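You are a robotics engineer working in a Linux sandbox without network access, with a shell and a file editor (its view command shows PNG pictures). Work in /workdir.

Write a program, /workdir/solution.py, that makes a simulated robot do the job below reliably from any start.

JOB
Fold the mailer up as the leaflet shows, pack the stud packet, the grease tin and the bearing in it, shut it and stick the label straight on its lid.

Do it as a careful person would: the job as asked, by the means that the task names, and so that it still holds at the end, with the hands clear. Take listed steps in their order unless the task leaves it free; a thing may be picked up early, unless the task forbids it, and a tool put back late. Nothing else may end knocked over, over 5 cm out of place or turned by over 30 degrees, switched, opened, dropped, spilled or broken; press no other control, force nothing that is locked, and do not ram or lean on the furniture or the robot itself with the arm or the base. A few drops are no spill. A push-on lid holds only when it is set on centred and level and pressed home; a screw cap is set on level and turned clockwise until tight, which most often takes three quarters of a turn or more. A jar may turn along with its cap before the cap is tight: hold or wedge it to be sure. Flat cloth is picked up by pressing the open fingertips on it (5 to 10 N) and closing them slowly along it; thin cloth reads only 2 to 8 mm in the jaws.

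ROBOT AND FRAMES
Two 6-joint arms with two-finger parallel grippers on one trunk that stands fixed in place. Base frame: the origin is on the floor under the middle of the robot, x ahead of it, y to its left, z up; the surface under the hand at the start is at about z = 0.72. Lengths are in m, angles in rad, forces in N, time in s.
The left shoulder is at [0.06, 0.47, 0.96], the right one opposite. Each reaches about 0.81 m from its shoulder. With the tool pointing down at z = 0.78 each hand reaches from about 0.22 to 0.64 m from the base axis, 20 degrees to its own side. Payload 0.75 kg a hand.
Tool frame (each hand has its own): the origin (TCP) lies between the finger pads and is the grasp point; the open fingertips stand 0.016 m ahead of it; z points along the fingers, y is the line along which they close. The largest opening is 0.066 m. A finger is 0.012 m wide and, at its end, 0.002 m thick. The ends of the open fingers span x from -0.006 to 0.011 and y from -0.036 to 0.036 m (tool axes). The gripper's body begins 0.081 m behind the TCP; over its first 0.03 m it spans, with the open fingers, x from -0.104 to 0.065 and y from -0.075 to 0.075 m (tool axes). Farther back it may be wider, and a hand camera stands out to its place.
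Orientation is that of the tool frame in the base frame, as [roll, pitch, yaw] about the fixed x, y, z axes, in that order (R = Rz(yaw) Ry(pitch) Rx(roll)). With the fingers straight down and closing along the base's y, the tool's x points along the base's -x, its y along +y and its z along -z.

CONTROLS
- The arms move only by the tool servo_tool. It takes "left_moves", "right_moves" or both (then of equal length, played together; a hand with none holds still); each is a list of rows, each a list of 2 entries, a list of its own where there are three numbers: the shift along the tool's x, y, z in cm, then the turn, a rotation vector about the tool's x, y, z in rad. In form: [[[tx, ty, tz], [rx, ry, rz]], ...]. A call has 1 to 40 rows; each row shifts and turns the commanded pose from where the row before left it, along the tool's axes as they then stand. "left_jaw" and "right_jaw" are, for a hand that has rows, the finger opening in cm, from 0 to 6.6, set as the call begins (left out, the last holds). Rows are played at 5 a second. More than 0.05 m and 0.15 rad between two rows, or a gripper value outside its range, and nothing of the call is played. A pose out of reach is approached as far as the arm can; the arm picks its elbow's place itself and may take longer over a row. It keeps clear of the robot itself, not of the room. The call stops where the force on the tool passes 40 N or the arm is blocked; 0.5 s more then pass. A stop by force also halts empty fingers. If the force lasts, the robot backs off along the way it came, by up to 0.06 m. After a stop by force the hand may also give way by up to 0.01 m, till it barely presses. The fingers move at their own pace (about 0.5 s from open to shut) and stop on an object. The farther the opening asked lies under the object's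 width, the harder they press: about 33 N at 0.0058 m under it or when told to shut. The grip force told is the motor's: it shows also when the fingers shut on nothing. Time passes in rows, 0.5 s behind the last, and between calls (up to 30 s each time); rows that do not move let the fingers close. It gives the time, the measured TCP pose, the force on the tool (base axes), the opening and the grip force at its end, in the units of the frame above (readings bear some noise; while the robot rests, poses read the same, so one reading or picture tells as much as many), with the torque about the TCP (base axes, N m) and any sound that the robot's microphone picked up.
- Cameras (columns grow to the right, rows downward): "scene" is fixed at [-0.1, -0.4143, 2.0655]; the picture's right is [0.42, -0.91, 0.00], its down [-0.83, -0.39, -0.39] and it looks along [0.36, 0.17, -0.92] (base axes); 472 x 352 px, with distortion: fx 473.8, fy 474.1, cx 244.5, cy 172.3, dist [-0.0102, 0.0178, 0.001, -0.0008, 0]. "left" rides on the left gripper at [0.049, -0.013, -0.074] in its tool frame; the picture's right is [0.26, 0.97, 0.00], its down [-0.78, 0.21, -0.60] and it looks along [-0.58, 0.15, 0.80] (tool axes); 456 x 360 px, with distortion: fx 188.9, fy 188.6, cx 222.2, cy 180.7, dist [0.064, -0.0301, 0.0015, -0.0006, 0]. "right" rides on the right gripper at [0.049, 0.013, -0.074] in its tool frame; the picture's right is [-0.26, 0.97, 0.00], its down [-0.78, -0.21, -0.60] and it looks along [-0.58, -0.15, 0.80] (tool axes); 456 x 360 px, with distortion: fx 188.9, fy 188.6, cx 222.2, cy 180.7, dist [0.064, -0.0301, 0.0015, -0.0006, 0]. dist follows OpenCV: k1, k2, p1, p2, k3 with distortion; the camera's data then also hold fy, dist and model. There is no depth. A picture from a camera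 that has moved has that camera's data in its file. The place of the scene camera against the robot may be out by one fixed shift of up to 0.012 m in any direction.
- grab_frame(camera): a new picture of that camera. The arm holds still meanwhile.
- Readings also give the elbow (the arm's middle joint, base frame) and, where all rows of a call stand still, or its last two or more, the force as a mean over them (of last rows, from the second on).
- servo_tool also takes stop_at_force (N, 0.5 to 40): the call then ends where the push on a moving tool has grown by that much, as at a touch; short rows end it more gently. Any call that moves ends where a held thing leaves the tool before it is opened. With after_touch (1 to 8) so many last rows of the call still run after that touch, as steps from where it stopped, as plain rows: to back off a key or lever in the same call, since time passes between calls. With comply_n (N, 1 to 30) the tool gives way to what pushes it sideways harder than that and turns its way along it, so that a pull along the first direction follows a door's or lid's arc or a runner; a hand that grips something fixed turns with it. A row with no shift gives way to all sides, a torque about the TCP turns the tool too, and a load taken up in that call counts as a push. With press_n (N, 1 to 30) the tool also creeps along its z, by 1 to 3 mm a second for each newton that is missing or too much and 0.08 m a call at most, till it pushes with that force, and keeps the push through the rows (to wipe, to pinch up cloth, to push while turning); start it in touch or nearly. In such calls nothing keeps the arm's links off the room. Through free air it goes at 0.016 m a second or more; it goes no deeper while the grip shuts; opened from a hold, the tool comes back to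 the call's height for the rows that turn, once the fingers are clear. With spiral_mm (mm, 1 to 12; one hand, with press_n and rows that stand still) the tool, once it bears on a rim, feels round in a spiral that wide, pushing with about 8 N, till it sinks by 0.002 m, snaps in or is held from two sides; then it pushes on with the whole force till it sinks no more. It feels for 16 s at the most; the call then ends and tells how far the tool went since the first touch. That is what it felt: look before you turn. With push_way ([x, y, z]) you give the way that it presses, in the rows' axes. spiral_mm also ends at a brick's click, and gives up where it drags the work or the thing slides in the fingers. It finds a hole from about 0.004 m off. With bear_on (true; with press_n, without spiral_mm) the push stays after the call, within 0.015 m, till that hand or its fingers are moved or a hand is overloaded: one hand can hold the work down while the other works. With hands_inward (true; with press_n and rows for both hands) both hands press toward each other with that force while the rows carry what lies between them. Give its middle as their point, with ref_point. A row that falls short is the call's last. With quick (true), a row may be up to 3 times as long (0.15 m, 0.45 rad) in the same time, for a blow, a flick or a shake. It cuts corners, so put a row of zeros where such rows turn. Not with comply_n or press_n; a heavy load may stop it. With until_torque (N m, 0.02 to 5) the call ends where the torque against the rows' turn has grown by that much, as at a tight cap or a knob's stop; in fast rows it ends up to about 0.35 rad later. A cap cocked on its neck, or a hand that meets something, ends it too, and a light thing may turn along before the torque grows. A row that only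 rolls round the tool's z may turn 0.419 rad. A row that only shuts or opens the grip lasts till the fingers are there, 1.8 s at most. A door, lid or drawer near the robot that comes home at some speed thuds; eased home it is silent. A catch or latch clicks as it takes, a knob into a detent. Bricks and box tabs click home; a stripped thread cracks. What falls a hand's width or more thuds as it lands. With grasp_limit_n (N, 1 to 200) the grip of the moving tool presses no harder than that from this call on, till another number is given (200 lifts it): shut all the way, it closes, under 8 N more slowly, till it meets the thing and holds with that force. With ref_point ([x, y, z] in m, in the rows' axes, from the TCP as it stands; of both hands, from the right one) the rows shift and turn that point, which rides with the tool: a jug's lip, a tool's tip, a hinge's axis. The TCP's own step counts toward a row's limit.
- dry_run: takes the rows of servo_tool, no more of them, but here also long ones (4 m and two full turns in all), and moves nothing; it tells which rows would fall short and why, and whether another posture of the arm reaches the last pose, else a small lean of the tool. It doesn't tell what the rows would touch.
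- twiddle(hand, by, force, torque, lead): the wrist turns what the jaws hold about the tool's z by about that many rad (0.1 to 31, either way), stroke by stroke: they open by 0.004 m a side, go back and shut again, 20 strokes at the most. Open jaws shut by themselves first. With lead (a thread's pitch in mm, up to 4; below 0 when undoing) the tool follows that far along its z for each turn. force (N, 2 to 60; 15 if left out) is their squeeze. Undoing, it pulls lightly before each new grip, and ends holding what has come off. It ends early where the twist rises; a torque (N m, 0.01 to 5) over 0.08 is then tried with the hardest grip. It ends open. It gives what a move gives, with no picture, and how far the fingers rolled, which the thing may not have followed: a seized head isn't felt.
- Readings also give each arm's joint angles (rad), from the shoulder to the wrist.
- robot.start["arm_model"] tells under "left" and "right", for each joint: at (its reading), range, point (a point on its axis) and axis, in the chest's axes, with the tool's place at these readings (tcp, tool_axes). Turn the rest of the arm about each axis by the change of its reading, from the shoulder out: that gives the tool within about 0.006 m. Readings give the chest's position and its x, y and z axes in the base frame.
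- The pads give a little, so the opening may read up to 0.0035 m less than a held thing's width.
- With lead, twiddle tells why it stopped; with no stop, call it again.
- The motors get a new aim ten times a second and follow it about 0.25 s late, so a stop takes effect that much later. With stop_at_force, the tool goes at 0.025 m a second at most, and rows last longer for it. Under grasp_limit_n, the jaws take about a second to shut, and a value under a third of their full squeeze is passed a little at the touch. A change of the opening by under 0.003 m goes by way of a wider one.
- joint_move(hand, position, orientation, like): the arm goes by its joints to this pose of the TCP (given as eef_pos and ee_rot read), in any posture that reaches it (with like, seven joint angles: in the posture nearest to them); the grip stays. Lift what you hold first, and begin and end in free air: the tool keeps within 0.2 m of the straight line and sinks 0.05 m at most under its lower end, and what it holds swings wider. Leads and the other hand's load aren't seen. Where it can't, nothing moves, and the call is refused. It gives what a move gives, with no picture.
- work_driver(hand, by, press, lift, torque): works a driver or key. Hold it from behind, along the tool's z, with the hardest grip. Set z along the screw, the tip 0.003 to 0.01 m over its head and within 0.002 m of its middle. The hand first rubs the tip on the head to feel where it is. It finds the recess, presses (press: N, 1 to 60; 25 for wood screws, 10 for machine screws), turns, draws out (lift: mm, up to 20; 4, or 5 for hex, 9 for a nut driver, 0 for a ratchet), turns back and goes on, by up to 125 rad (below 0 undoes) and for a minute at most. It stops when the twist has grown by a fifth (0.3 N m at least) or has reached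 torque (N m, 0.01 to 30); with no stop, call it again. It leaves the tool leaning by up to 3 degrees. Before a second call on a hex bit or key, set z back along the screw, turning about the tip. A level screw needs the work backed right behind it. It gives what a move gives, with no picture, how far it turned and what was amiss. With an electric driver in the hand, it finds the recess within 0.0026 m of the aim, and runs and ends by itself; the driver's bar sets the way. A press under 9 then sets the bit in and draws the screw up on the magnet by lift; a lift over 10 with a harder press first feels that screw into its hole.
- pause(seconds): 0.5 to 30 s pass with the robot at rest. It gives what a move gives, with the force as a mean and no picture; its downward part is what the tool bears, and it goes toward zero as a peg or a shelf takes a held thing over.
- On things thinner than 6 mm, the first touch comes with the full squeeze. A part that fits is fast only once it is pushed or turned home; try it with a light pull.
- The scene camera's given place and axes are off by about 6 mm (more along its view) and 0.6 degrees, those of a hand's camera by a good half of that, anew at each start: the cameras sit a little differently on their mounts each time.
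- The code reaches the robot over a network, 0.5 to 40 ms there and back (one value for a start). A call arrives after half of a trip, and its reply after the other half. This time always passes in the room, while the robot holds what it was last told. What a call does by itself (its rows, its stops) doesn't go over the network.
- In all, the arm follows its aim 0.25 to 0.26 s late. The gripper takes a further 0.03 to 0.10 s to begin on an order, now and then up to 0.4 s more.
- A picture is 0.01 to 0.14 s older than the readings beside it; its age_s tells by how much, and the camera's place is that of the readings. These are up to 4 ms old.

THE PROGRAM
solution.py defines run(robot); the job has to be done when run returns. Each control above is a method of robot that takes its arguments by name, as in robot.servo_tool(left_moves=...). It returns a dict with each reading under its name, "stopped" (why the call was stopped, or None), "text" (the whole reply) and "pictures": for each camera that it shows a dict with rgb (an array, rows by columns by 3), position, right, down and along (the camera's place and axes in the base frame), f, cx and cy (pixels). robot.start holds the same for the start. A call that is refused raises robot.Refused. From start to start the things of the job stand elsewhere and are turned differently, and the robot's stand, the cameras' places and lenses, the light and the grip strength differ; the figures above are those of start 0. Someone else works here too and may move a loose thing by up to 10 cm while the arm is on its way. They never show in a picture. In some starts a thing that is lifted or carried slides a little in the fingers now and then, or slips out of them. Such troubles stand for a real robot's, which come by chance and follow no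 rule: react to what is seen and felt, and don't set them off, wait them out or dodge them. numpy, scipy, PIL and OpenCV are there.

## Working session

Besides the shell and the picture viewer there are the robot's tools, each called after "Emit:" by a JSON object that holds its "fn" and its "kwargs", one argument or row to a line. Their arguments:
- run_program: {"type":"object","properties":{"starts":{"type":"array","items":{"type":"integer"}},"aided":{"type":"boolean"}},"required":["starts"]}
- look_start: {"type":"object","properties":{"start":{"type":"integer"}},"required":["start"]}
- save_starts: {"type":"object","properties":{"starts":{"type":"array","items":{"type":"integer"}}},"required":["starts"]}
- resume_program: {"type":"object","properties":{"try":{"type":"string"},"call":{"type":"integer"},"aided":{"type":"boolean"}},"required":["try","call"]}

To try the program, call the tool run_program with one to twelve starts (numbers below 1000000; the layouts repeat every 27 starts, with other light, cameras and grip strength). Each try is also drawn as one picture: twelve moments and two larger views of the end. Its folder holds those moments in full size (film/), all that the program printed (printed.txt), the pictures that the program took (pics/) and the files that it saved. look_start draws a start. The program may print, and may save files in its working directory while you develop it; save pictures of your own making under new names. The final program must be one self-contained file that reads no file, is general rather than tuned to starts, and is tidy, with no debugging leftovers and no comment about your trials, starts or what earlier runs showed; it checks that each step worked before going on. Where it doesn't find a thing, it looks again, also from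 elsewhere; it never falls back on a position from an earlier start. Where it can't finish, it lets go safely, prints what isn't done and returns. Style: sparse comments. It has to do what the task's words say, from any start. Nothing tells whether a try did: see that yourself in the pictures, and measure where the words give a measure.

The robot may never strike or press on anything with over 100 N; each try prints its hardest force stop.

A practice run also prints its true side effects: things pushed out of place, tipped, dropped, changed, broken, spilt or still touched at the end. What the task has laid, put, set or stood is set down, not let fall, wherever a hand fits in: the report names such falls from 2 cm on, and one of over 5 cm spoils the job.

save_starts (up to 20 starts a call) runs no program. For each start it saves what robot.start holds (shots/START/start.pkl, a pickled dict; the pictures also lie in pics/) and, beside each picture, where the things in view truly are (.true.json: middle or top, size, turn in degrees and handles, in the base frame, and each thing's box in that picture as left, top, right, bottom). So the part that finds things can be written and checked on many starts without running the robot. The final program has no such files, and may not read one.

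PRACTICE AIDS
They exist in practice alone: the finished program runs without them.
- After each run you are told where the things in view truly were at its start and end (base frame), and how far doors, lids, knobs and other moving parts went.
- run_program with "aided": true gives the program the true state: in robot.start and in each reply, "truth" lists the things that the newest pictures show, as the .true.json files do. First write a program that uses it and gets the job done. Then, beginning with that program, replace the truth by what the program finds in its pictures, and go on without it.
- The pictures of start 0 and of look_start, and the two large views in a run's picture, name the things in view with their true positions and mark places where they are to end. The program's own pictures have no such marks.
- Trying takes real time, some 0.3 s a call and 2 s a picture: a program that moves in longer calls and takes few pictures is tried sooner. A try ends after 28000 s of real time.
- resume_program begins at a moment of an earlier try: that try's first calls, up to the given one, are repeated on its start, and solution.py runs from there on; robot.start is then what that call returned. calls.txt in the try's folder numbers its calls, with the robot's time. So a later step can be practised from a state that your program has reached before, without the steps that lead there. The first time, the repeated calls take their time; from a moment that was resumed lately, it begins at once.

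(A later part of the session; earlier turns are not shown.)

Emit:
{"fn": "run_program", "kwargs": {
  "starts": [55,56,57,58,59,61,64,65,66,67,69,70]
}}

```text
start 55: the program ran to its end; ended at 1240 s after 677 calls; force stops 0; side effects: none; picture: runs/095_start55/film.png
truly, at the start (base frame, m): mailer middle [0.423, -0.119, 0.721], turned 144.0 degrees; stud packet middle [0.329, 0.122, 0.728], turned 27.0 degrees; mailer inside top [0.421, -0.122, 0.723], turned 144.0 degrees; grease tin middle [0.534, 0.143, 0.728], turned 141.0 degrees; bearing middle [0.527, 0.051, 0.728], turned 105.0 degrees; label middle [0.251, -0.434, 0.795], turned -124.0 degrees; mailer right front ear middle [0.383, 0.01, 0.721], turned to -0.0 degrees (shut 90.0, open 0.0); mailer left lid wing middle [0.409, -0.309, 0.721], turned to 0.0 degrees (shut 90.0, open 0.0); mailer left back ear middle [0.463, -0.247, 0.721], turned to 0.0 degrees (shut 90.0, open 0.0); leaflet middle [0.553, -0.529, 0.863], turned -87.0 degrees; mailer front wall middle [0.471, -0.052, 0.721], turned to 0.0 degrees (shut 90.0, open 0.0); mailer right outer wall middle [0.327, -0.049, 0.721], turned to -0.0 degrees (shut 90.0, open 0.0); mailer right wall top middle [0.299, -0.029, 0.721], turned to -0.0 degrees (shut 90.0, open 0.0); mailer right inner wall middle [0.272, -0.01, 0.721], turned to -0.0 degrees (shut 90.0, open 0.0); mailer lid middle [0.328, -0.251, 0.721], turned to -0.0 degrees (shut 90.0, open 0.0); label feeder middle [0.289, -0.459, 0.757], turned -124.0 degrees
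truly, at the end (base frame, m): label middle [0.344, 0.041, 0.782], turned 94.0 degrees; mailer right wall top middle [0.348, -0.024, 0.783], turned to 87.8 degrees (shut 90.0, open 0.0); mailer left wall top middle [0.34, 0.146, 0.783], turned to 88.0 degrees (shut 90.0, open 0.0); mailer right outer wall middle [0.348, -0.027, 0.752], turned to 89.5 degrees (shut 90.0, open 0.0); mailer right lid wing middle [0.349, -0.014, 0.758], turned to 94.7 degrees (shut 90.0, open 0.0); mailer right inner wall middle [0.348, -0.02, 0.753], turned to 91.6 degrees (shut 90.0, open 0.0); mailer left outer wall middle [0.339, 0.149, 0.752], turned to 89.5 degrees (shut 90.0, open 0.0); mailer left lid wing middle [0.341, 0.137, 0.758], turned to 93.3 degrees (shut 90.0, open 0.0); mailer left inner wall middle [0.34, 0.142, 0.753], turned to 91.3 degrees (shut 90.0, open 0.0); mailer lid middle [0.344, 0.061, 0.78], turned to 91.4 degrees (shut 90.0, open 0.0); mailer back wall middle [0.395, 0.064, 0.752], turned to 91.2 degrees (shut 90.0, open 0.0); mailer tuck flap middle [0.295, 0.059, 0.751], turned to 88.2 degrees (shut 90.0, open 0.0); mailer front wall middle [0.292, 0.058, 0.752], turned to 88.5 degrees (shut 90.0, open 0.0); spacer bush middle [0.308, 0.5, 0.731], turned -90.0 degrees; punch plate middle [0.208, 0.51, 0.746], turned -90.0 degrees; spacer bush middle [0.308, 0.57, 0.731], turned -90.0 degrees
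truly, parts that move: mailer right front ear turns from 90 (shut) to 0 (open) degrees: -0 at the start, -10.7 to 172 on the way, 89.5 at the end; mailer left lid wing turns from 90 (shut) to 0 (open) degrees: 0 at the start, -16.2 to 172 on the way, 93.3 at the end; mailer left back ear turns from 90 (shut) to 0 (open) degrees: 0 at the start, -5.3 to 154.7 on the way, 89.5 at the end; mailer front wall turns from 90 (shut) to 0 (open) degrees: 0 at the start, 0 to 140 on the way, 88.5 at the end; mailer right outer wall turns from 90 (shut) to 0 (open) degrees: -0 at the start, -1.1 to 90.5 on the way, 89.5 at the end; mailer right wall top turns from 90 (shut) to 0 (open) degrees: -0 at the start, -1.1 to 97.5 on the way, 87.8 at the end; mailer right inner wall turns from 90 (shut) to 0 (open) degrees: -0 at the start, -0 to 106.2 on the way, 91.6 at the end; mailer lid turns from 90 (shut) to 0 (open) degrees: -0 at the start, -2.9 to 91.4 on the way, 91.4 at the end

start 56: the program ran to its end; ended at 1192 s after 651 calls; force stops 0; side effects: none; picture: runs/095_start56/film.png
truly, at the start (base frame, m): mailer middle [0.304, -0.015, 0.721], turned -96.0 degrees; stud packet middle [0.252, 0.296, 0.728], turned -146.0 degrees; mailer inside top [0.308, -0.015, 0.723], turned -96.0 degrees; grease tin middle [0.475, 0.259, 0.728], turned -122.0 degrees; bearing middle [0.42, 0.137, 0.728], turned 145.0 degrees; label middle [0.411, -0.496, 0.795], turned -84.0 degrees; mailer left inner wall middle [0.324, 0.17, 0.721], turned to -0.0 degrees (shut 90.0, open 0.0); mailer left wall top middle [0.321, 0.137, 0.721], turned to -0.0 degrees (shut 90.0, open 0.0); mailer left outer wall middle [0.317, 0.103, 0.721], turned to -0.0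 degrees (shut 90.0, open 0.0); mailer left back ear middle [0.396, 0.083, 0.721], turned to 0.0 degrees (shut 90.0, open 0.0); mailer left front ear middle [0.236, 0.1, 0.721], turned to -0.0 degrees (shut 90.0, open 0.0); mailer left lid wing middle [0.476, 0.066, 0.721], turned to 0.0 degrees (shut 90.0, open 0.0); mailer right outer wall middle [0.291, -0.133, 0.721], turned to -0.0 degrees (shut 90.0, open 0.0); mailer right back ear middle [0.373, -0.131, 0.721], turned to 0.0 degrees (shut 90.0, open 0.0); mailer right wall top middle [0.288, -0.167, 0.721], turned to -0.0 degrees (shut 90.0, open 0.0); staking punch middle [0.443, 0.436, 0.757], turned -90.0 degrees
truly, at the end (base frame, m): mailer middle [0.348, 0.054, 0.721], turned -88.0 degrees; label middle [0.35, 0.032, 0.782], turned -87.0 degrees; mailer right wall top middle [0.352, -0.032, 0.783], turned to 87.2 degrees (shut 90.0, open 0.0); mailer left wall top middle [0.345, 0.139, 0.783], turned to 88.3 degrees (shut 90.0, open 0.0); mailer right outer wall middle [0.352, -0.035, 0.752], turned to 89.5 degrees (shut 90.0, open 0.0); mailer right lid wing middle [0.353, -0.022, 0.758], turned to 94.2 degrees (shut 90.0, open 0.0); mailer right inner wall middle [0.351, -0.028, 0.753], turned to 92.2 degrees (shut 90.0, open 0.0); mailer left outer wall middle [0.345, 0.142, 0.752], turned to 89.5 degrees (shut 90.0, open 0.0); mailer left lid wing middle [0.347, 0.129, 0.758], turned to 94.7 degrees (shut 90.0, open 0.0); mailer left inner wall middle [0.345, 0.135, 0.753], turned to 91.0 degrees (shut 90.0, open 0.0); mailer lid middle [0.349, 0.054, 0.78], turned to 91.9 degrees (shut 90.0, open 0.0); mailer back wall middle [0.399, 0.056, 0.752], turned to 90.7 degrees (shut 90.0, open 0.0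); mailer tuck flap middle [0.3, 0.052, 0.751], turned to 87.6 degrees (shut 90.0, open 0.0); mailer front wall middle [0.296, 0.052, 0.752], turned to 89.1 degrees (shut 90.0, open 0.0); spacer bush middle [0.358, 0.5, 0.731], turned -90.0 degrees; punch plate middle [0.258, 0.51, 0.746], turned -90.0 degrees
truly, parts that move: mailer left inner wall turns from 90 (shut) to 0 (open) degrees: -0 at the start, -0 to 110.8 on the way, 91 at the end; mailer left wall top turns from 90 (shut) to 0 (open) degrees: -0 at the start, -0.5 to 91.7 on the way, 88.3 at the end; mailer left outer wall turns from 90 (shut) to 0 (open) degrees: -0 at the start, -0.2 to 90.8 on the way, 89.5 at the end; mailer left back ear turns from 90 (shut) to 0 (open) degrees: 0 at the start, -4.4 to 164.9 on the way, 89.5 at the end; mailer left front ear turns from 90 (shut) to 0 (open) degrees: -0 at the start, -9.4 to 172 on the way, 89.4 at the end; mailer left lid wing turns from 90 (shut) to 0 (open) degrees: 0 at the start, -16.5 to 172 on the way, 94.7 at the end; mailer right outer wall turns from 90 (shut) to 0 (open) degrees: -0 at the start, -3.5 to 90.5 on the way, 89.5 at the end; mailer right back ear turns from 90 (shut) to 0 (open) degrees: 0 at the start, -4.4 to 149.6 on the way, 89.5 at the end

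start 57: the program ran to its end; ended at 1257 s after 682 calls; force stops 0; side effects: none; picture: runs/095_start57/film.png
truly, at the start (base frame, m): mailer middle [0.33, -0.152, 0.721], turned -88.0 degrees; stud packet middle [0.259, 0.191, 0.728], turned -110.0 degrees; mailer inside top [0.334, -0.152, 0.723], turned -88.0 degrees; grease tin middle [0.545, 0.089, 0.728], turned 156.0 degrees; bearing middle [0.472, 0.043, 0.728], turned 2.0 degrees; label middle [0.25, -0.481, 0.795], turned -111.0 degrees; mailer left inner wall middle [0.325, 0.034, 0.721], turned to -0.0 degrees (shut 90.0, open 0.0); mailer left wall top middle [0.326, 0.001, 0.721], turned to -0.0 degrees (shut 90.0, open 0.0); mailer left outer wall middle [0.327, -0.033, 0.721], turned to -0.0 degrees (shut 90.0, open 0.0); mailer left back ear middle [0.408, -0.042, 0.721], turned to 0.0 degrees (shut 90.0, open 0.0); mailer left front ear middle [0.246, -0.047, 0.721], turned to -0.0 degrees (shut 90.0, open 0.0); mailer left lid wing middle [0.49, -0.048, 0.721], turned to 0.0 degrees (shut 90.0, open 0.0); mailer back wall middle [0.412, -0.149, 0.721], turned to -0.0 degrees (shut 90.0, open 0.0); mailer right wall top middle [0.335, -0.305, 0.721], turned to -0.0 degrees (shut 90.0, open 0.0); mailer front wall middle [0.248, -0.154, 0.721], turned to 0.0 degrees (shut 90.0, open 0.0); mailer right inner wall middle [0.336, -0.338, 0.721], turned to -0.0 degrees (shut 90.0, open 0.0)
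truly, at the end (base frame, m): label middle [0.344, 0.028, 0.782], turned 95.0 degrees; mailer right wall top middle [0.351, -0.035, 0.783], turned to 88.6 degrees (shut 90.0, open 0.0); mailer left wall top middle [0.342, 0.135, 0.782], turned to 91.5 degrees (shut 90.0, open 0.0); mailer right outer wall middle [0.351, -0.038, 0.752], turned to 89.5 degrees (shut 90.0, open 0.0); mailer right lid wing middle [0.352, -0.025, 0.758], turned to 93.2 degrees (shut 90.0, open 0.0); mailer right inner wall middle [0.351, -0.031, 0.753], turned to 90.7 degrees (shut 90.0, open 0.0); mailer left lid wing middle [0.344, 0.126, 0.758], turned to 93.5 degrees (shut 90.0, open 0.0); mailer left inner wall middle [0.342, 0.131, 0.753], turned to 87.9 degrees (shut 90.0, open 0.0); mailer lid middle [0.347, 0.05, 0.78], turned to 91.5 degrees (shut 90.0, open 0.0); mailer back wall middle [0.397, 0.053, 0.752], turned to 91.2 degrees (shut 90.0, open 0.0); mailer tuck flap middle [0.298, 0.047, 0.751], turned to 88.1 degrees (shut 90.0, open 0.0); mailer front wall middle [0.294, 0.047, 0.752], turned to 88.8 degrees (shut 90.0, open 0.0); spacer bush middle [0.358, 0.5, 0.731], turned -90.0 degrees; punch plate middle [0.258, 0.51, 0.746], turned -90.0 degrees; spacer bush middle [0.358, 0.57, 0.731], turned -90.0 degrees; leaflet middle [0.575, -0.486, 0.863], turned -101.0 degrees
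truly, parts that move: mailer left inner wall turns from 90 (shut) to 0 (open) degrees: -0 at the start, -0 to 110.5 on the way, 87.9 at the end; mailer left wall top turns from 90 (shut) to 0 (open) degrees: -0 at the start, -1 to 94.1 on the way, 91.5 at the end; mailer left outer wall turns from 90 (shut) to 0 (open) degrees: -0 at the start, -0.1 to 90.5 on the way, 89.5 at the end; mailer left back ear turns from 90 (shut) to 0 (open) degrees: 0 at the start, -5 to 162.7 on the way, 89.5 at the end; mailer left front ear turns from 90 (shut) to 0 (open) degrees: -0 at the start, -9.5 to 172 on the way, 89.4 at the end; mailer left lid wing turns from 90 (shut) to 0 (open) degrees: 0 at the start, -15.8 to 172 on the way, 93.5 at the end; mailer back wall turns from 90 (shut) to 0 (open) degrees: -0 at the start, -0 to 91.3 on the way, 91.2 at the end; mailer right wall top turns from 90 (shut) to 0 (open) degrees: -0 at the start, -0.8 to 98 on the way, 88.6 at the end

start 58: the program ran to its end; ended at 1184 s after 645 calls; force stops 0; side effects: none; picture: runs/095_start58/film.png
truly, at the start (base frame, m): mailer middle [0.336, -0.071, 0.721], turned -78.0 degrees; stud packet middle [0.468, 0.229, 0.728], turned 14.0 degrees; mailer inside top [0.34, -0.07, 0.723], turned -78.0 degrees; grease tin middle [0.414, 0.144, 0.728], turned -103.0 degrees; bearing middle [0.295, 0.293, 0.728], turned 21.0 degrees; label middle [0.331, -0.43, 0.795], turned -107.0 degrees; mailer front wall middle [0.257, -0.088, 0.721], turned to 0.0 degrees (shut 90.0, open 0.0); mailer right outer wall middle [0.361, -0.188, 0.721], turned to -0.0 degrees (shut 90.0, open 0.0); mailer right front ear middle [0.28, -0.193, 0.721], turned to -0.0 degrees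 (shut 90.0, open 0.0); mailer back wall middle [0.417, -0.054, 0.721], turned to -0.0 degrees (shut 90.0, open 0.0); mailer left inner wall middle [0.298, 0.11, 0.721], turned to -0.0 degrees (shut 90.0, open 0.0); mailer left wall top middle [0.305, 0.078, 0.721], turned to -0.0 degrees (shut 90.0, open 0.0); mailer right wall top middle [0.368, -0.221, 0.721], turned to -0.0 degrees (shut 90.0, open 0.0); mailer right back ear middle [0.438, -0.16, 0.721], turned to 0.0 degrees (shut 90.0, open 0.0); mailer left outer wall middle [0.312, 0.045, 0.721], turned to -0.0 degrees (shut 90.0, open 0.0); mailer left back ear middle [0.393, 0.051, 0.721], turned to 0.0 degrees (shut 90.0, open 0.0)
truly, at the end (base frame, m): label middle [0.353, 0.035, 0.782], turned -83.0 degrees; mailer right wall top middle [0.359, -0.029, 0.783], turned to 86.5 degrees (shut 90.0, open 0.0); mailer left wall top middle [0.338, 0.141, 0.783], turned to 87.0 degrees (shut 90.0, open 0.0); mailer right outer wall middle [0.36, -0.032, 0.752], turned to 89.6 degrees (shut 90.0, open 0.0); mailer right lid wing middle [0.359, -0.019, 0.758], turned to 93.6 degrees (shut 90.0, open 0.0); mailer right inner wall middle [0.359, -0.025, 0.753], turned to 92.8 degrees (shut 90.0, open 0.0); mailer left lid wing middle [0.341, 0.131, 0.758], turned to 94.9 degrees (shut 90.0, open 0.0); mailer left inner wall middle [0.339, 0.137, 0.753], turned to 92.4 degrees (shut 90.0, open 0.0); mailer lid middle [0.349, 0.056, 0.78], turned to 91.4 degrees (shut 90.0, open 0.0); mailer back wall middle [0.399, 0.062, 0.752], turned to 91.3 degrees (shut 90.0, open 0.0); mailer tuck flap middle [0.3, 0.05, 0.751], turned to 88.2 degrees (shut 90.0, open 0.0); mailer front wall middle [0.297, 0.049, 0.752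], turned to 88.6 degrees (shut 90.0, open 0.0); spacer bush middle [0.358, 0.5, 0.731], turned -90.0 degrees; label feeder middle [0.375, -0.442, 0.757], turned -108.0 degrees; punch plate middle [0.258, 0.51, 0.746], turned -90.0 degrees; spacer bush middle [0.358, 0.57, 0.731], turned -90.0 degrees
truly, parts that move: mailer front wall turns from 90 (shut) to 0 (open) degrees: 0 at the start, 0 to 141.3 on the way, 88.6 at the end; mailer right outer wall turns from 90 (shut) to 0 (open) degrees: -0 at the start, -2.8 to 90.6 on the way, 89.6 at the end; mailer right front ear turns from 90 (shut) to 0 (open) degrees: -0 at the start, -13.3 to 172 on the way, 89.5 at the end; mailer back wall turns from 90 (shut) to 0 (open) degrees: -0 at the start, -0 to 91.3 on the way, 91.3 at the end; mailer left inner wall turns from 90 (shut) to 0 (open) degrees: -0 at the start, -0 to 117 on the way, 92.4 at the end; mailer left wall top turns from 90 (shut) to 0 (open) degrees: -0 at the start, -0.8 to 91.7 on the way, 87 at the end; mailer right wall top turns from 90 (shut) to 0 (open) degrees: -0 at the start, -0.4 to 97.7 on the way, 86.5 at the end; mailer right back ear turns from 90 (shut) to 0 (open) degrees: 0 at the start, -3.5 to 162.3 on the way, 89.5 at the end

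start 59: the program ran to its end; ended at 1211 s after 659 calls; force stops 0; side effects: none; picture: runs/095_start59/film.png
truly, at the start (base frame, m): mailer middle [0.392, -0.089, 0.721], turned -123.0 degrees; stud packet middle [0.583, -0.002, 0.728], turned 4.0 degrees; mailer inside top [0.395, -0.092, 0.723], turned -123.0 degrees; grease tin middle [0.401, 0.13, 0.728], turned -134.0 degrees; bearing middle [0.351, 0.267, 0.728], turned -124.0 degrees; label middle [0.344, -0.453, 0.795], turned -81.0 degrees; mailer right lid wing middle [0.476, -0.261, 0.721], turned to 0.0 degrees (shut 90.0, open 0.0); label feeder middle [0.389, -0.447, 0.757], turned -81.0 degrees; mailer left front ear middle [0.382, 0.045, 0.721], turned to -0.0 degrees (shut 90.0, open 0.0); mailer right back ear middle [0.402, -0.223, 0.721], turned to 0.0 degrees (shut 90.0, open 0.0); mailer right wall top middle [0.31, -0.218, 0.721], turned to -0.0 degrees (shut 90.0, open 0.0); mailer front wall middle [0.323, -0.045, 0.721], turned to 0.0 degrees (shut 90.0, open 0.0); mailer right inner wall middle [0.292, -0.246, 0.721], turned to -0.0 degrees (shut 90.0, open 0.0); mailer right outer wall middle [0.328, -0.19, 0.721], turned to -0.0 degrees (shut 90.0, open 0.0); mailer left outer wall middle [0.456, 0.011, 0.721], turned to -0.0 degrees (shut 90.0, open 0.0); mailer left wall top middle [0.474, 0.04, 0.721], turned to -0.0 degrees (shut 90.0, open 0.0)
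truly, at the end (base frame, m): mailer middle [0.351, 0.055, 0.721], turned -86.0 degrees; label middle [0.352, 0.034, 0.782], turned -86.0 degrees; mailer right wall top middle [0.357, -0.03, 0.783], turned to 87.2 degrees (shut 90.0, open 0.0); mailer left wall top middle [0.344, 0.14, 0.783], turned to 87.3 degrees (shut 90.0, open 0.0); mailer right outer wall middle [0.357, -0.033, 0.752], turned to 89.5 degrees (shut 90.0, open 0.0); mailer right lid wing middle [0.358, -0.02, 0.758], turned to 94.6 degrees (shut 90.0, open 0.0); mailer right inner wall middle [0.357, -0.026, 0.753], turned to 92.2 degrees (shut 90.0, open 0.0); mailer left outer wall middle [0.344, 0.144, 0.752], turned to 89.5 degrees (shut 90.0, open 0.0); mailer left lid wing middle [0.346, 0.13, 0.758], turned to 94.8 degrees (shut 90.0, open 0.0); mailer left inner wall middle [0.344, 0.136, 0.753], turned to 92.0 degrees (shut 90.0, open 0.0); mailer lid middle [0.351, 0.055, 0.78], turned to 91.4 degrees (shut 90.0, open 0.0); mailer back wall middle [0.401, 0.059, 0.752], turned to 91.2 degrees (shut 90.0, open 0.0); mailer tuck flap middle [0.302, 0.051, 0.751], turned to 88.2 degrees (shut 90.0, open 0.0); mailer front wall middle [0.298, 0.051, 0.752], turned to 88.5 degrees (shut 90.0, open 0.0); staking punch middle [0.443, 0.482, 0.757], turned -90.0 degrees; spacer bush middle [0.358, 0.5, 0.731], turned -90.0 degrees
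truly, parts that move: mailer right lid wing turns from 90 (shut) to 0 (open) degrees: 0 at the start, -10.6 to 172 on the way, 94.6 at the end; mailer left front ear turns from 90 (shut) to 0 (open) degrees: -0 at the start, -12.1 to 172 on the way, 89.4 at the end; mailer right back ear turns from 90 (shut) to 0 (open) degrees: 0 at the start, -4.4 to 160.1 on the way, 89.5 at the end; mailer right wall top turns from 90 (shut) to 0 (open) degrees: -0 at the start, -0.5 to 97.2 on the way, 87.2 at the end; mailer front wall turns from 90 (shut) to 0 (open) degrees: 0 at the start, 0 to 140.7 on the way, 88.5 at the end; mailer right inner wall turns from 90 (shut) to 0 (open) degrees: -0 at the start, -0 to 104.7 on the way, 92.2 at the end; mailer right outer wall turns from 90 (shut) to 0 (open) degrees: -0 at the start, -3.7 to 90.6 on the way, 89.5 at the end; mailer left outer wall turns from 90 (shut) to 0 (open) degrees: -0 at the start, -0.1 to 90.6 on the way, 89.5 at the end

start 61: the program ran to its end; ended at 1250 s after 706 calls; force stops 6, the hardest at 61 N; side effects: none; picture: runs/095_start61/film.png
truly, at the start (base frame, m): mailer middle [0.261, -0.042, 0.721], turned -78.0 degrees; stud packet middle [0.451, 0.242, 0.728], turned 135.0 degrees; mailer inside top [0.265, -0.041, 0.723], turned -78.0 degrees; grease tin middle [0.336, 0.195, 0.728], turned -89.0 degrees; bearing middle [0.57, 0.168, 0.728], turned -55.0 degrees; label middle [0.351, -0.337, 0.795], turned -102.0 degrees; mailer left lid wing middle [0.399, 0.089, 0.721], turned to 0.0 degrees (shut 90.0, open 0.0); mailer left back ear middle [0.317, 0.08, 0.721], turned to 0.0 degrees (shut 90.0, open 0.0); mailer right back ear middle [0.362,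 -0.13, 0.721], turned to 0.0 degrees (shut 90.0, open 0.0); mailer back wall middle [0.341, -0.025, 0.721], turned to -0.0 degrees (shut 90.0, open 0.0); mailer right outer wall middle [0.286, -0.158, 0.721], turned to -0.0 degrees (shut 90.0, open 0.0); mailer left inner wall middle [0.222, 0.14, 0.721], turned to -0.0 degrees (shut 90.0, open 0.0); mailer right lid wing middle [0.441, -0.105, 0.721], turned to 0.0 degrees (shut 90.0, open 0.0); mailer left wall top middle [0.229, 0.107, 0.721], turned to -0.0 degrees (shut 90.0, open 0.0); mailer right wall top middle [0.293, -0.192, 0.721], turned to -0.0 degrees (shut 90.0, open 0.0); mailer lid middle [0.42, -0.008, 0.721], turned to -0.0 degrees (shut 90.0, open 0.0)
truly, at the end (base frame, m): label middle [0.351, -0.337, 0.795], turned -102.0 degrees; mailer right wall top middle [0.348, -0.038, 0.782], turned to 90.5 degrees (shut 90.0, open 0.0); mailer left wall top middle [0.344, 0.133, 0.783], turned to 90.3 degrees (shut 90.0, open 0.0); mailer right outer wall middle [0.348, -0.041, 0.752], turned to 89.5 degrees (shut 90.0, open 0.0); mailer right lid wing middle [0.349, -0.028, 0.758], turned to 94.5 degrees (shut 90.0, open 0.0); mailer right inner wall middle [0.348, -0.034, 0.753], turned to 88.8 degrees (shut 90.0, open 0.0); mailer left lid wing middle [0.346, 0.123, 0.758], turned to 94.0 degrees (shut 90.0, open 0.0); mailer left inner wall middle [0.345, 0.129, 0.753], turned to 89.0 degrees (shut 90.0, open 0.0); mailer lid middle [0.347, 0.048, 0.78], turned to 91.4 degrees (shut 90.0, open 0.0); mailer back wall middle [0.397, 0.049, 0.752], turned to 91.3 degrees (shut 90.0, open 0.0); label feeder middle [0.395, -0.347, 0.757], turned -102.0 degrees; mailer tuck flap middle [0.297, 0.046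, 0.751], turned to 88.2 degrees (shut 90.0, open 0.0); mailer front wall middle [0.294, 0.046, 0.752], turned to 88.9 degrees (shut 90.0, open 0.0); staking punch middle [0.393, 0.486, 0.757], turned -90.0 degrees; spacer bush middle [0.308, 0.55, 0.731], turned -90.0 degrees; leaflet middle [0.577, -0.494, 0.863], turned -90.0 degrees
truly, parts that move: mailer left lid wing turns from 90 (shut) to 0 (open) degrees: 0 at the start, -15.2 to 172 on the way, 94 at the end; mailer left back ear turns from 90 (shut) to 0 (open) degrees: 0 at the start, -4.5 to 163.1 on the way, 89.5 at the end; mailer right back ear turns from 90 (shut) to 0 (open) degrees: 0 at the start, -4.5 to 162 on the way, 89.5 at the end; mailer back wall turns from 90 (shut) to 0 (open) degrees: -0 at the start, -0 to 91.3 on the way, 91.3 at the end; mailer right outer wall turns from 90 (shut) to 0 (open) degrees: -0 at the start, -4.7 to 90.5 on the way, 89.5 at the end; mailer left inner wall turns from 90 (shut) to 0 (open) degrees: -0 at the start, -0 to 111.1 on the way, 89 at the end; mailer right lid wing turns from 90 (shut) to 0 (open) degrees: 0 at the start, -6.2 to 172 on the way, 94.5 at the end; mailer left wall top turns from 90 (shut) to 0 (open) degrees: -0 at the start, -0.8 to 94 on the way, 90.3 at the end
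Not done: labelling (the label isn't on the lid).

start 64: the program ran to its end; ended at 1218 s after 665 calls; force stops 0; side effects: none; picture: runs/095_start64/film.png
truly, at the start (base frame, m): mailer middle [0.312, -0.095, 0.721], turned -87.0 degrees; stud packet middle [0.451, 0.245, 0.728], turned -46.0 degrees; mailer inside top [0.316, -0.095, 0.723], turned -87.0 degrees; grease tin middle [0.33, 0.248, 0.728], turned 109.0 degrees; bearing middle [0.421, 0.145, 0.728], turned 69.0 degrees; label middle [0.326, -0.479, 0.795], turned -84.0 degrees; mailer right back ear middle [0.398, -0.199, 0.721], turned to 0.0 degrees (shut 90.0, open 0.0); mailer back wall middle [0.394, -0.091, 0.721], turned to -0.0 degrees (shut 90.0, open 0.0); mailer left inner wall middle [0.303, 0.09, 0.721], turned to -0.0 degrees (shut 90.0, open 0.0); mailer left back ear middle [0.387, 0.016, 0.721], turned to 0.0 degrees (shut 90.0, open 0.0); mailer left wall top middle [0.305, 0.057, 0.721], turned to -0.0 degrees (shut 90.0, open 0.0); mailer right outer wall middle [0.318, -0.214, 0.721], turned to -0.0 degrees (shut 90.0, open 0.0); mailer right lid wing middle [0.479, -0.187, 0.721], turned to 0.0 degrees (shut 90.0, open 0.0); mailer lid middle [0.475, -0.087, 0.721], turned to -0.0 degrees (shut 90.0, open 0.0); mailer left lid wing middle [0.47, 0.012, 0.721], turned to 0.0 degrees (shut 90.0, open 0.0); mailer left outer wall middle [0.306, 0.023, 0.721], turned to -0.0 degrees (shut 90.0, open 0.0)
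truly, at the end (base frame, m): label middle [0.347, 0.035, 0.782], turned -91.0 degrees; mailer left wall top middle [0.345, 0.14, 0.783], turned to 90.0 degrees (shut 90.0, open 0.0); mailer right wall top middle [0.346, -0.031, 0.783], turned to 87.3 degrees (shut 90.0, open 0.0); mailer left outer wall middle [0.345, 0.143, 0.752], turned to 89.5 degrees (shut 90.0, open 0.0); mailer right outer wall middle [0.346, -0.034, 0.752], turned to 89.5 degrees (shut 90.0, open 0.0); mailer left lid wing middle [0.347, 0.13, 0.758], turned to 94.8 degrees (shut 90.0, open 0.0); mailer right lid wing middle [0.347, -0.021, 0.758], turned to 93.6 degrees (shut 90.0, open 0.0); mailer left inner wall middle [0.345, 0.136, 0.753], turned to 89.4 degrees (shut 90.0, open 0.0); mailer right inner wall middle [0.346, -0.027, 0.753], turned to 92.0 degrees (shut 90.0, open 0.0); mailer lid middle [0.346, 0.055, 0.78], turned to 91.6 degrees (shut 90.0, open 0.0); mailer back wall middle [0.397, 0.055, 0.752], turned to 91.0 degrees (shut 90.0, open 0.0); mailer tuck flap middle [0.297, 0.055, 0.751], turned to 87.9 degrees (shut 90.0, open 0.0); mailer front wall middle [0.294, 0.055, 0.752], turned to 89.1 degrees (shut 90.0, open 0.0); spacer bush middle [0.358, 0.5, 0.731], turned -90.0 degrees; punch plate middle [0.258, 0.51, 0.746], turned -90.0 degrees; spacer bush middle [0.358, 0.57, 0.731], turned -90.0 degrees
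truly, parts that move: mailer right back ear turns from 90 (shut) to 0 (open) degrees: 0 at the start, -4.7 to 160.1 on the way, 89.5 at the end; mailer back wall turns from 90 (shut) to 0 (open) degrees: -0 at the start, -0 to 91.3 on the way, 91 at the end; mailer left inner wall turns from 90 (shut) to 0 (open) degrees: -0 at the start, -0 to 109.3 on the way, 89.4 at the end; mailer left back ear turns from 90 (shut) to 0 (open) degrees: 0 at the start, -4.7 to 163.6 on the way, 89.5 at the end; mailer left wall top turns from 90 (shut) to 0 (open) degrees: -0 at the start, -0.5 to 92.9 on the way, 90 at the end; mailer right outer wall turns from 90 (shut) to 0 (open) degrees: -0 at the start, -1.7 to 90.6 on the way, 89.5 at the end; mailer right lid wing turns from 90 (shut) to 0 (open) degrees: 0 at the start, -4 to 172 on the way, 93.6 at the end; mailer lid turns from 90 (shut) to 0 (open) degrees: -0 at the start, -2.8 to 91.7 on the way, 91.6 at the end

start 65: the program ran to its end; ended at 1204 s after 658 calls; force stops 0; side effects: none; picture: runs/095_start65/film.png
truly, at the start (base frame, m): mailer middle [0.298, -0.155, 0.721], turned -79.0 degrees; stud packet middle [0.469, 0.091, 0.728], turned -17.0 degrees; mailer inside top [0.302, -0.154, 0.723], turned -79.0 degrees; grease tin middle [0.242, 0.089, 0.728], turned 3.0 degrees; bearing middle [0.426, 0.19, 0.728], turned -135.0 degrees; label middle [0.31, -0.472, 0.795], turned -117.0 degrees; mailer left inner wall middle [0.263, 0.028, 0.721], turned to -0.0 degrees (shut 90.0, open 0.0); mailer left wall top middle [0.269, -0.004, 0.721], turned to -0.0 degrees (shut 90.0, open 0.0); leaflet middle [0.564, -0.476, 0.863], turned -80.0 degrees; mailer right inner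 wall middle [0.332, -0.337, 0.721], turned to -0.0 degrees (shut 90.0, open 0.0); mailer right wall top middle [0.326, -0.305, 0.721], turned to -0.0 degrees (shut 90.0, open 0.0); mailer left outer wall middle [0.276, -0.038, 0.721], turned to -0.0 degrees (shut 90.0, open 0.0); label feeder middle [0.35, -0.493, 0.757], turned -117.0 degrees; mailer right outer wall middle [0.32, -0.272, 0.721], turned to -0.0 degrees (shut 90.0, open 0.0); mailer right back ear middle [0.397, -0.245, 0.721], turned to 0.0 degrees (shut 90.0, open 0.0); mailer left back ear middle [0.357, -0.034, 0.721], turned to 0.0 degrees (shut 90.0, open 0.0)
truly, at the end (base frame, m): label middle [0.347, 0.033, 0.782], turned -85.0 degrees; mailer right wall top middle [0.353, -0.031, 0.783], turned to 90.1 degrees (shut 90.0, open 0.0); mailer left wall top middle [0.335, 0.138, 0.783], turned to 88.5 degrees (shut 90.0, open 0.0); mailer right outer wall middle [0.354, -0.034, 0.752], turned to 89.5 degrees (shut 90.0, open 0.0); mailer right lid wing middle [0.354, -0.021, 0.758], turned to 94.5 degrees (shut 90.0, open 0.0); mailer right inner wall middle [0.353, -0.027, 0.753], turned to 89.2 degrees (shut 90.0, open 0.0); mailer left lid wing middle [0.338, 0.128, 0.758], turned to 94.7 degrees (shut 90.0, open 0.0); mailer left inner wall middle [0.336, 0.135, 0.753], turned to 90.9 degrees (shut 90.0, open 0.0); mailer lid middle [0.345, 0.054, 0.78], turned to 91.7 degrees (shut 90.0, open 0.0); mailer back wall middle [0.395, 0.059, 0.752], turned to 91.0 degrees (shut 90.0, open 0.0); mailer tuck flap middle [0.296, 0.048, 0.751], turned to 87.9 degrees (shut 90.0, open 0.0); mailer front wall middle [0.292, 0.048, 0.752], turned to 88.9 degrees (shut 90.0, open 0.0); spacer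 bush middle [0.358, 0.5, 0.731], turned -90.0 degrees; punch plate middle [0.258, 0.51, 0.746], turned -90.0 degrees; spacer bush middle [0.358, 0.57, 0.731], turned -90.0 degrees; leaflet middle [0.566, -0.476, 0.863], turned -80.0 degrees
truly, parts that move: mailer left inner wall turns from 90 (shut) to 0 (open) degrees: -0 at the start, -0 to 114.3 on the way, 90.9 at the end; mailer left wall top turns from 90 (shut) to 0 (open) degrees: -0 at the start, -0.7 to 92 on the way, 88.5 at the end; mailer right inner wall turns from 90 (shut) to 0 (open) degrees: -0 at the start, -0 to 110 on the way, 89.2 at the end; mailer right wall top turns from 90 (shut) to 0 (open) degrees: -0 at the start, -0.5 to 97.2 on the way, 90.1 at the end; mailer left outer wall turns from 90 (shut) to 0 (open) degrees: -0 at the start, -0.4 to 90.6 on the way, 89.5 at the end; mailer right outer wall turns from 90 (shut) to 0 (open) degrees: -0 at the start, -1.7 to 90.5 on the way, 89.5 at the end; mailer right back ear turns from 90 (shut) to 0 (open) degrees: 0 at the start, -5.3 to 159.7 on the way, 89.5 at the end; mailer left back ear turns from 90 (shut) to 0 (open) degrees: 0 at the start, -5.3 to 162.7 on the way, 89.5 at the end

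start 66: the program ran to its end; ended at 1319 s after 729 calls; force stops 0; side effects: none; picture: runs/095_start66/film.png
truly, at the start (base frame, m): mailer middle [0.308, -0.155, 0.721], turned -78.0 degrees; stud packet middle [0.469, 0.206, 0.728], turned -116.0 degrees; mailer inside top [0.312, -0.154, 0.723], turned -78.0 degrees; grease tin middle [0.351, 0.119, 0.728], turned -58.0 degrees; bearing middle [0.431, 0.095, 0.728], turned 130.0 degrees; label middle [0.362, -0.467, 0.795], turned -79.0 degrees; mailer right back ear middle [0.409, -0.244, 0.721], turned to 0.0 degrees (shut 90.0, open 0.0); mailer right outer wall middle [0.333, -0.272, 0.721], turned to -0.0 degrees (shut 90.0, open 0.0); mailer right lid wing middle [0.488, -0.219, 0.721], turned to 0.0 degrees (shut 90.0, open 0.0); mailer right wall top middle [0.34, -0.305, 0.721], turned to -0.0 degrees (shut 90.0, open 0.0); mailer back wall middle [0.389, -0.138, 0.721], turned to -0.0 degrees (shut 90.0, open 0.0); mailer right inner wall middle [0.346, -0.337, 0.721], turned to -0.0 degrees (shut 90.0, open 0.0); mailer lid middle [0.467, -0.122, 0.721], turned to -0.0 degrees (shut 90.0, open 0.0); mailer right front ear middle [0.251, -0.277, 0.721], turned to -0.0 degrees (shut 90.0, open 0.0); label feeder middle [0.406, -0.458, 0.757], turned -79.0 degrees; mailer left inner wall middle [0.27, 0.027, 0.721], turned to -0.0 degrees (shut 90.0, open 0.0)
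truly, at the end (base frame, m): label middle [0.349, 0.035, 0.782], turned -89.0 degrees; mailer right wall top middle [0.35, -0.03, 0.783], turned to 88.7 degrees (shut 90.0, open 0.0); mailer left wall top middle [0.345, 0.14, 0.782], turned to 91.5 degrees (shut 90.0, open 0.0); mailer right outer wall middle [0.35, -0.033, 0.752], turned to 89.5 degrees (shut 90.0, open 0.0); mailer right lid wing middle [0.351, -0.02, 0.758], turned to 94.4 degrees (shut 90.0, open 0.0); mailer right inner wall middle [0.35, -0.026, 0.753], turned to 90.6 degrees (shut 90.0, open 0.0); mailer left lid wing middle [0.347, 0.13, 0.758], turned to 94.9 degrees (shut 90.0, open 0.0); mailer left inner wall middle [0.345, 0.137, 0.753], turned to 87.9 degrees (shut 90.0, open 0.0); mailer lid middle [0.348, 0.055, 0.78], turned to 91.4 degrees (shut 90.0, open 0.0); mailer back wall middle [0.399, 0.057, 0.752], turned to 91.2 degrees (shut 90.0, open 0.0); mailer tuck flap middle [0.299, 0.054, 0.751], turned to 88.1 degrees (shut 90.0, open 0.0); mailer front wall middle [0.295, 0.054, 0.752], turned to 88.5 degrees (shut 90.0, open 0.0); spacer bush middle [0.358, 0.5, 0.731], turned -90.0 degrees; punch plate middle [0.258, 0.51, 0.746], turned -90.0 degrees; label feeder middle [0.406, -0.458, 0.757], turned -80.0 degrees; spacer bush middle [0.358, 0.57, 0.731], turned -90.0 degrees
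truly, parts that move: mailer right back ear turns from 90 (shut) to 0 (open) degrees: 0 at the start, -5.6 to 157.6 on the way, 89.5 at the end; mailer right outer wall turns from 90 (shut) to 0 (open) degrees: -0 at the start, -5.6 to 90.5 on the way, 89.5 at the end; mailer right lid wing turns from 90 (shut) to 0 (open) degrees: 0 at the start, -14.2 to 172 on the way, 94.4 at the end; mailer right wall top turns from 90 (shut) to 0 (open) degrees: -0 at the start, -1.2 to 93.2 on the way, 88.7 at the end; mailer back wall turns from 90 (shut) to 0 (open) degrees: -0 at the start, -0.1 to 91.3 on the way, 91.2 at the end; mailer right inner wall turns from 90 (shut) to 0 (open) degrees: -0 at the start, -0 to 113.8 on the way, 90.6 at the end; mailer lid turns from 90 (shut) to 0 (open) degrees: -0 at the start, -3.5 to 91.5 on the way, 91.4 at the end; mailer right front ear turns from 90 (shut) to 0 (open) degrees: -0 at the start, -14.6 to 172 on the way, 89.6 at the end

start 67: the program ran to its end; ended at 1190 s after 646 calls; force stops 0; side effects: none; picture: runs/095_start67/film.png
truly, at the start (base frame, m): mailer middle [0.292, -0.054, 0.721], turned -95.0 degrees; stud packet middle [0.295, 0.303, 0.728], turned 55.0 degrees; mailer inside top [0.296, -0.054, 0.723], turned -95.0 degrees; grease tin middle [0.346, 0.212, 0.728], turned 116.0 degrees; bearing middle [0.482, 0.184, 0.728], turned 22.0 degrees; label middle [0.421, -0.383, 0.795], turned -94.0 degrees; mailer right back ear middle [0.362, -0.168, 0.721], turned to 0.0 degrees (shut 90.0, open 0.0); mailer right outer wall middle [0.281, -0.172, 0.721], turned to -0.0 degrees (shut 90.0, open 0.0); mailer right wall top middle [0.278, -0.206, 0.721], turned to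 -0.0 degrees (shut 90.0, open 0.0); mailer left inner wall middle [0.308, 0.131, 0.721], turned to -0.0 degrees (shut 90.0, open 0.0); mailer left wall top middle [0.305, 0.098, 0.721], turned to -0.0 degrees (shut 90.0, open 0.0); mailer back wall middle [0.373, -0.061, 0.721], turned to -0.0 degrees (shut 90.0, open 0.0); mailer right inner wall middle [0.275, -0.239, 0.721], turned to -0.0 degrees (shut 90.0, open 0.0); mailer left outer wall middle [0.302, 0.065, 0.721], turned to -0.0 degrees (shut 90.0, open 0.0); mailer right front ear middle [0.202, -0.154, 0.721], turned to -0.0 degrees (shut 90.0, open 0.0); mailer right lid wing middle [0.445, -0.167, 0.721], turned to 0.0 degrees (shut 90.0, open 0.0)
truly, at the end (base frame, m): label middle [0.355, 0.03, 0.782], turned -87.0 degrees; mailer right wall top middle [0.354, -0.035, 0.783], turned to 88.1 degrees (shut 90.0, open 0.0); mailer left wall top middle [0.345, 0.135, 0.783], turned to 86.5 degrees (shut 90.0, open 0.0); mailer right outer wall middle [0.354, -0.038, 0.752], turned to 89.5 degrees (shut 90.0, open 0.0); mailer right lid wing middle [0.354, -0.026, 0.758], turned to 93.3 degrees (shut 90.0, open 0.0); mailer right inner wall middle [0.353, -0.031, 0.753], turned to 91.2 degrees (shut 90.0, open 0.0); mailer left lid wing middle [0.347, 0.126, 0.758], turned to 93.6 degrees (shut 90.0, open 0.0); mailer left inner wall middle [0.345, 0.131, 0.753], turned to 92.8 degrees (shut 90.0, open 0.0); mailer lid middle [0.35, 0.05, 0.78], turned to 91.4 degrees (shut 90.0, open 0.0); mailer back wall middle [0.4, 0.053, 0.752], turned to 91.2 degrees (shut 90.0, open 0.0); mailer tuck flap middle [0.301, 0.048, 0.751], turned to 88.1 degrees (shut 90.0, open 0.0); mailer front wall middle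 [0.297, 0.047, 0.752], turned to 88.4 degrees (shut 90.0, open 0.0); label feeder middle [0.466, -0.385, 0.757], turned -94.0 degrees; spacer bush middle [0.358, 0.55, 0.731], turned -90.0 degrees; punch plate middle [0.258, 0.56, 0.746], turned -90.0 degrees; leaflet middle [0.619, -0.47, 0.863], turned -90.0 degrees
truly, parts that move: mailer right back ear turns from 90 (shut) to 0 (open) degrees: 0 at the start, -3.9 to 158.2 on the way, 89.5 at the end; mailer right outer wall turns from 90 (shut) to 0 (open) degrees: -0 at the start, -3.1 to 90.5 on the way, 89.5 at the end; mailer right wall top turns from 90 (shut) to 0 (open) degrees: -0 at the start, -0.7 to 98.2 on the way, 88.1 at the end; mailer left inner wall turns from 90 (shut) to 0 (open) degrees: -0 at the start, -0 to 110 on the way, 92.8 at the end; mailer left wall top turns from 90 (shut) to 0 (open) degrees: -0 at the start, -0.8 to 91.5 on the way, 86.5 at the end; mailer back wall turns from 90 (shut) to 0 (open) degrees: -0 at the start, -0.1 to 91.3 on the way, 91.2 at the end; mailer right inner wall turns from 90 (shut) to 0 (open) degrees: -0 at the start, -0 to 109.7 on the way, 91.2 at the end; mailer left outer wall turns from 90 (shut) to 0 (open) degrees: -0 at the start, -0.1 to 90.6 on the way, 89.6 at the end

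start 69: the program ran to its end; ended at 1192 s after 650 calls; force stops 0; side effects: none; picture: runs/095_start69/film.png
truly, at the start (base frame, m): mailer middle [0.261, -0.162, 0.721], turned -85.0 degrees; stud packet middle [0.302, 0.108, 0.728], turned -105.0 degrees; mailer inside top [0.265, -0.162, 0.723], turned -85.0 degrees; grease tin middle [0.415, 0.085, 0.728], turned 38.0 degrees; bearing middle [0.312, 0.191, 0.728], turned 74.0 degrees; label middle [0.295, -0.486, 0.795], turned -88.0 degrees; leaflet middle [0.566, -0.496, 0.863], turned -92.0 degrees; mailer right lid wing middle [0.432, -0.246, 0.721], turned to 0.0 degrees (shut 90.0, open 0.0); label feeder middle [0.34, -0.484, 0.757], turned -88.0 degrees; mailer right back ear middle [0.351, -0.262, 0.721], turned to 0.0 degrees (shut 90.0, open 0.0); mailer left inner wall middle [0.244, 0.023, 0.721], turned to -0.0 degrees (shut 90.0, open 0.0); mailer left wall top middle [0.247, -0.01, 0.721], turned to -0.0 degrees (shut 90.0, open 0.0); mailer left outer wall middle [0.25, -0.044, 0.721], turned to -0.0 degrees (shut 90.0, open 0.0); mailer left back ear middle [0.332, -0.048, 0.721], turned to 0.0 degrees (shut 90.0, open 0.0); mailer right inner wall middle [0.278, -0.347, 0.721], turned to -0.0 degrees (shut 90.0, open 0.0); mailer right wall top middle [0.275, -0.315, 0.721], turned to -0.0 degrees (shut 90.0, open 0.0)
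truly, at the end (base frame, m): label middle [0.343, 0.03, 0.782], turned -91.0 degrees; mailer right wall top middle [0.343, -0.035, 0.782], turned to 91.8 degrees (shut 90.0, open 0.0); mailer left wall top middle [0.346, 0.136, 0.782], turned to 91.9 degrees (shut 90.0, open 0.0); mailer right outer wall middle [0.343, -0.038, 0.752], turned to 89.6 degrees (shut 90.0, open 0.0); mailer right lid wing middle [0.345, -0.025, 0.758], turned to 94.8 degrees (shut 90.0, open 0.0); mailer right inner wall middle [0.343, -0.031, 0.753], turned to 87.5 degrees (shut 90.0, open 0.0); mailer left outer wall middle [0.346, 0.139, 0.752], turned to 89.6 degrees (shut 90.0, open 0.0); staking punch middle [0.393, 0.386, 0.757], turned -90.0 degrees; mailer left lid wing middle [0.347, 0.126, 0.758], turned to 93.3 degrees (shut 90.0, open 0.0); mailer left inner wall middle [0.345, 0.132, 0.753], turned to 87.4 degrees (shut 90.0, open 0.0); mailer lid middle [0.345, 0.05, 0.78], turned to 91.4 degrees (shut 90.0, open 0.0); staking punch middle [0.393, 0.432, 0.757], turned -90.0 degrees; mailer back wall middle [0.395, 0.05, 0.752], turned to 91.2 degrees (shut 90.0, open 0.0); mailer tuck flap middle [0.296, 0.051, 0.751], turned to 88.1 degrees (shut 90.0, open 0.0); mailer front wall middle [0.293, 0.051, 0.752], turned to 89.1 degrees (shut 90.0, open 0.0); spacer bush middle [0.308, 0.45, 0.731], turned -90.0 degrees
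truly, parts that move: mailer right lid wing turns from 90 (shut) to 0 (open) degrees: 0 at the start, -5.9 to 172 on the way, 94.8 at the end; mailer right back ear turns from 90 (shut) to 0 (open) degrees: 0 at the start, -5.2 to 156.3 on the way, 89.5 at the end; mailer left inner wall turns from 90 (shut) to 0 (open) degrees: -0 at the start, -0 to 109.4 on the way, 87.4 at the end; mailer left wall top turns from 90 (shut) to 0 (open) degrees: -0 at the start, -0.2 to 96 on the way, 91.9 at the end; mailer left outer wall turns from 90 (shut) to 0 (open) degrees: -0 at the start, -0.7 to 90.6 on the way, 89.6 at the end; mailer left back ear turns from 90 (shut) to 0 (open) degrees: 0 at the start, -5.2 to 164.3 on the way, 89.5 at the end; mailer right inner wall turns from 90 (shut) to 0 (open) degrees: -0 at the start, -0 to 110.1 on the way, 87.5 at the end; mailer right wall top turns from 90 (shut) to 0 (open) degrees: -0 at the start, -0.6 to 98.3 on the way, 91.8 at the end

start 70: the program ran to its end; ended at 1196 s after 647 calls; force stops 0; side effects: none; picture: runs/095_start70/film.png
truly, at the start (base frame, m): mailer middle [0.296, -0.129, 0.721], turned -111.0 degrees; stud packet middle [0.407, 0.161, 0.728], turned 57.0 degrees; mailer inside top [0.3, -0.131, 0.723], turned -111.0 degrees; grease tin middle [0.496, 0.121, 0.728], turned 176.0 degrees; bearing middle [0.561, 0.008, 0.728], turned 85.0 degrees; label middle [0.362, -0.501, 0.795], turned -84.0 degrees; mailer right lid wing middle [0.412, -0.28, 0.721], turned to 0.0 degrees (shut 90.0, open 0.0); label feeder middle [0.407, -0.496, 0.757], turned -84.0 degrees; leaflet middle [0.609, -0.513, 0.863], turned -87.0 degrees; mailer left inner wall middle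 [0.363, 0.044, 0.721], turned to -0.0 degrees (shut 90.0, open 0.0); mailer right back ear middle [0.333, -0.259, 0.721], turned to 0.0 degrees (shut 90.0, open 0.0); mailer left wall top middle [0.351, 0.013, 0.721], turned to -0.0 degrees (shut 90.0, open 0.0); mailer lid middle [0.448, -0.188, 0.721], turned to -0.0 degrees (shut 90.0, open 0.0); mailer tuck flap middle [0.519, -0.215, 0.721], turned to -0.0 degrees (shut 90.0, open 0.0); mailer left outer wall middle [0.339, -0.018, 0.721], turned to -0.0 degrees (shut 90.0, open 0.0); mailer left front ear middle [0.26, 0.0, 0.721], turned to -0.0 degrees (shut 90.0, open 0.0)
truly, at the end (base frame, m): label middle [0.35, 0.028, 0.782], turned -88.0 degrees; mailer right wall top middle [0.353, -0.036, 0.783], turned to 87.9 degrees (shut 90.0, open 0.0); mailer left wall top middle [0.345, 0.134, 0.783], turned to 88.8 degrees (shut 90.0, open 0.0); mailer right outer wall middle [0.353, -0.039, 0.752], turned to 89.6 degrees (shut 90.0, open 0.0); mailer right lid wing middle [0.354, -0.026, 0.758], turned to 94.5 degrees (shut 90.0, open 0.0); mailer right inner wall middle [0.353, -0.032, 0.753], turned to 91.4 degrees (shut 90.0, open 0.0); mailer left lid wing middle [0.347, 0.124, 0.758], turned to 94.9 degrees (shut 90.0, open 0.0); mailer left inner wall middle [0.346, 0.13, 0.753], turned to 90.5 degrees (shut 90.0, open 0.0); mailer lid middle [0.35, 0.049, 0.78], turned to 91.4 degrees (shut 90.0, open 0.0); mailer back wall middle [0.4, 0.051, 0.752], turned to 91.2 degrees (shut 90.0, open 0.0); mailer tuck flap middle [0.3, 0.047, 0.751], turned to 88.2 degrees (shut 90.0, open 0.0); mailer front wall middle [0.297, 0.047, 0.752], turned to 88.8 degrees (shut 90.0, open 0.0); spacer bush middle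 [0.358, 0.5, 0.731], turned -90.0 degrees; punch plate middle [0.258, 0.51, 0.746], turned -90.0 degrees; spacer bush middle [0.358, 0.57, 0.731], turned -90.0 degrees; label feeder middle [0.407, -0.496, 0.757], turned -84.0 degrees
truly, parts that move: mailer right lid wing turns from 90 (shut) to 0 (open) degrees: 0 at the start, -9 to 172 on the way, 94.5 at the end; mailer left inner wall turns from 90 (shut) to 0 (open) degrees: -0 at the start, -0 to 114.3 on the way, 90.5 at the end; mailer right back ear turns from 90 (shut) to 0 (open) degrees: 0 at the start, -4.1 to 162 on the way, 89.6 at the end; mailer left wall top turns from 90 (shut) to 0 (open) degrees: -0 at the start, -0.8 to 92.7 on the way, 88.8 at the end; mailer lid turns from 90 (shut) to 0 (open) degrees: -0 at the start, -2.9 to 91.4 on the way, 91.4 at the end; mailer tuck flap turns from 90 (shut) to 0 (open) degrees: -0 at the start, -0 to 123.7 on the way, 88.2 at the end; mailer left outer wall turns from 90 (shut) to 0 (open) degrees: -0 at the start, -0.1 to 90.9 on the way, 89.5 at the end; mailer left front ear turns from 90 (shut) to 0 (open) degrees: -0 at the start, -11.6 to 172 on the way, 89.4 at the end
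```

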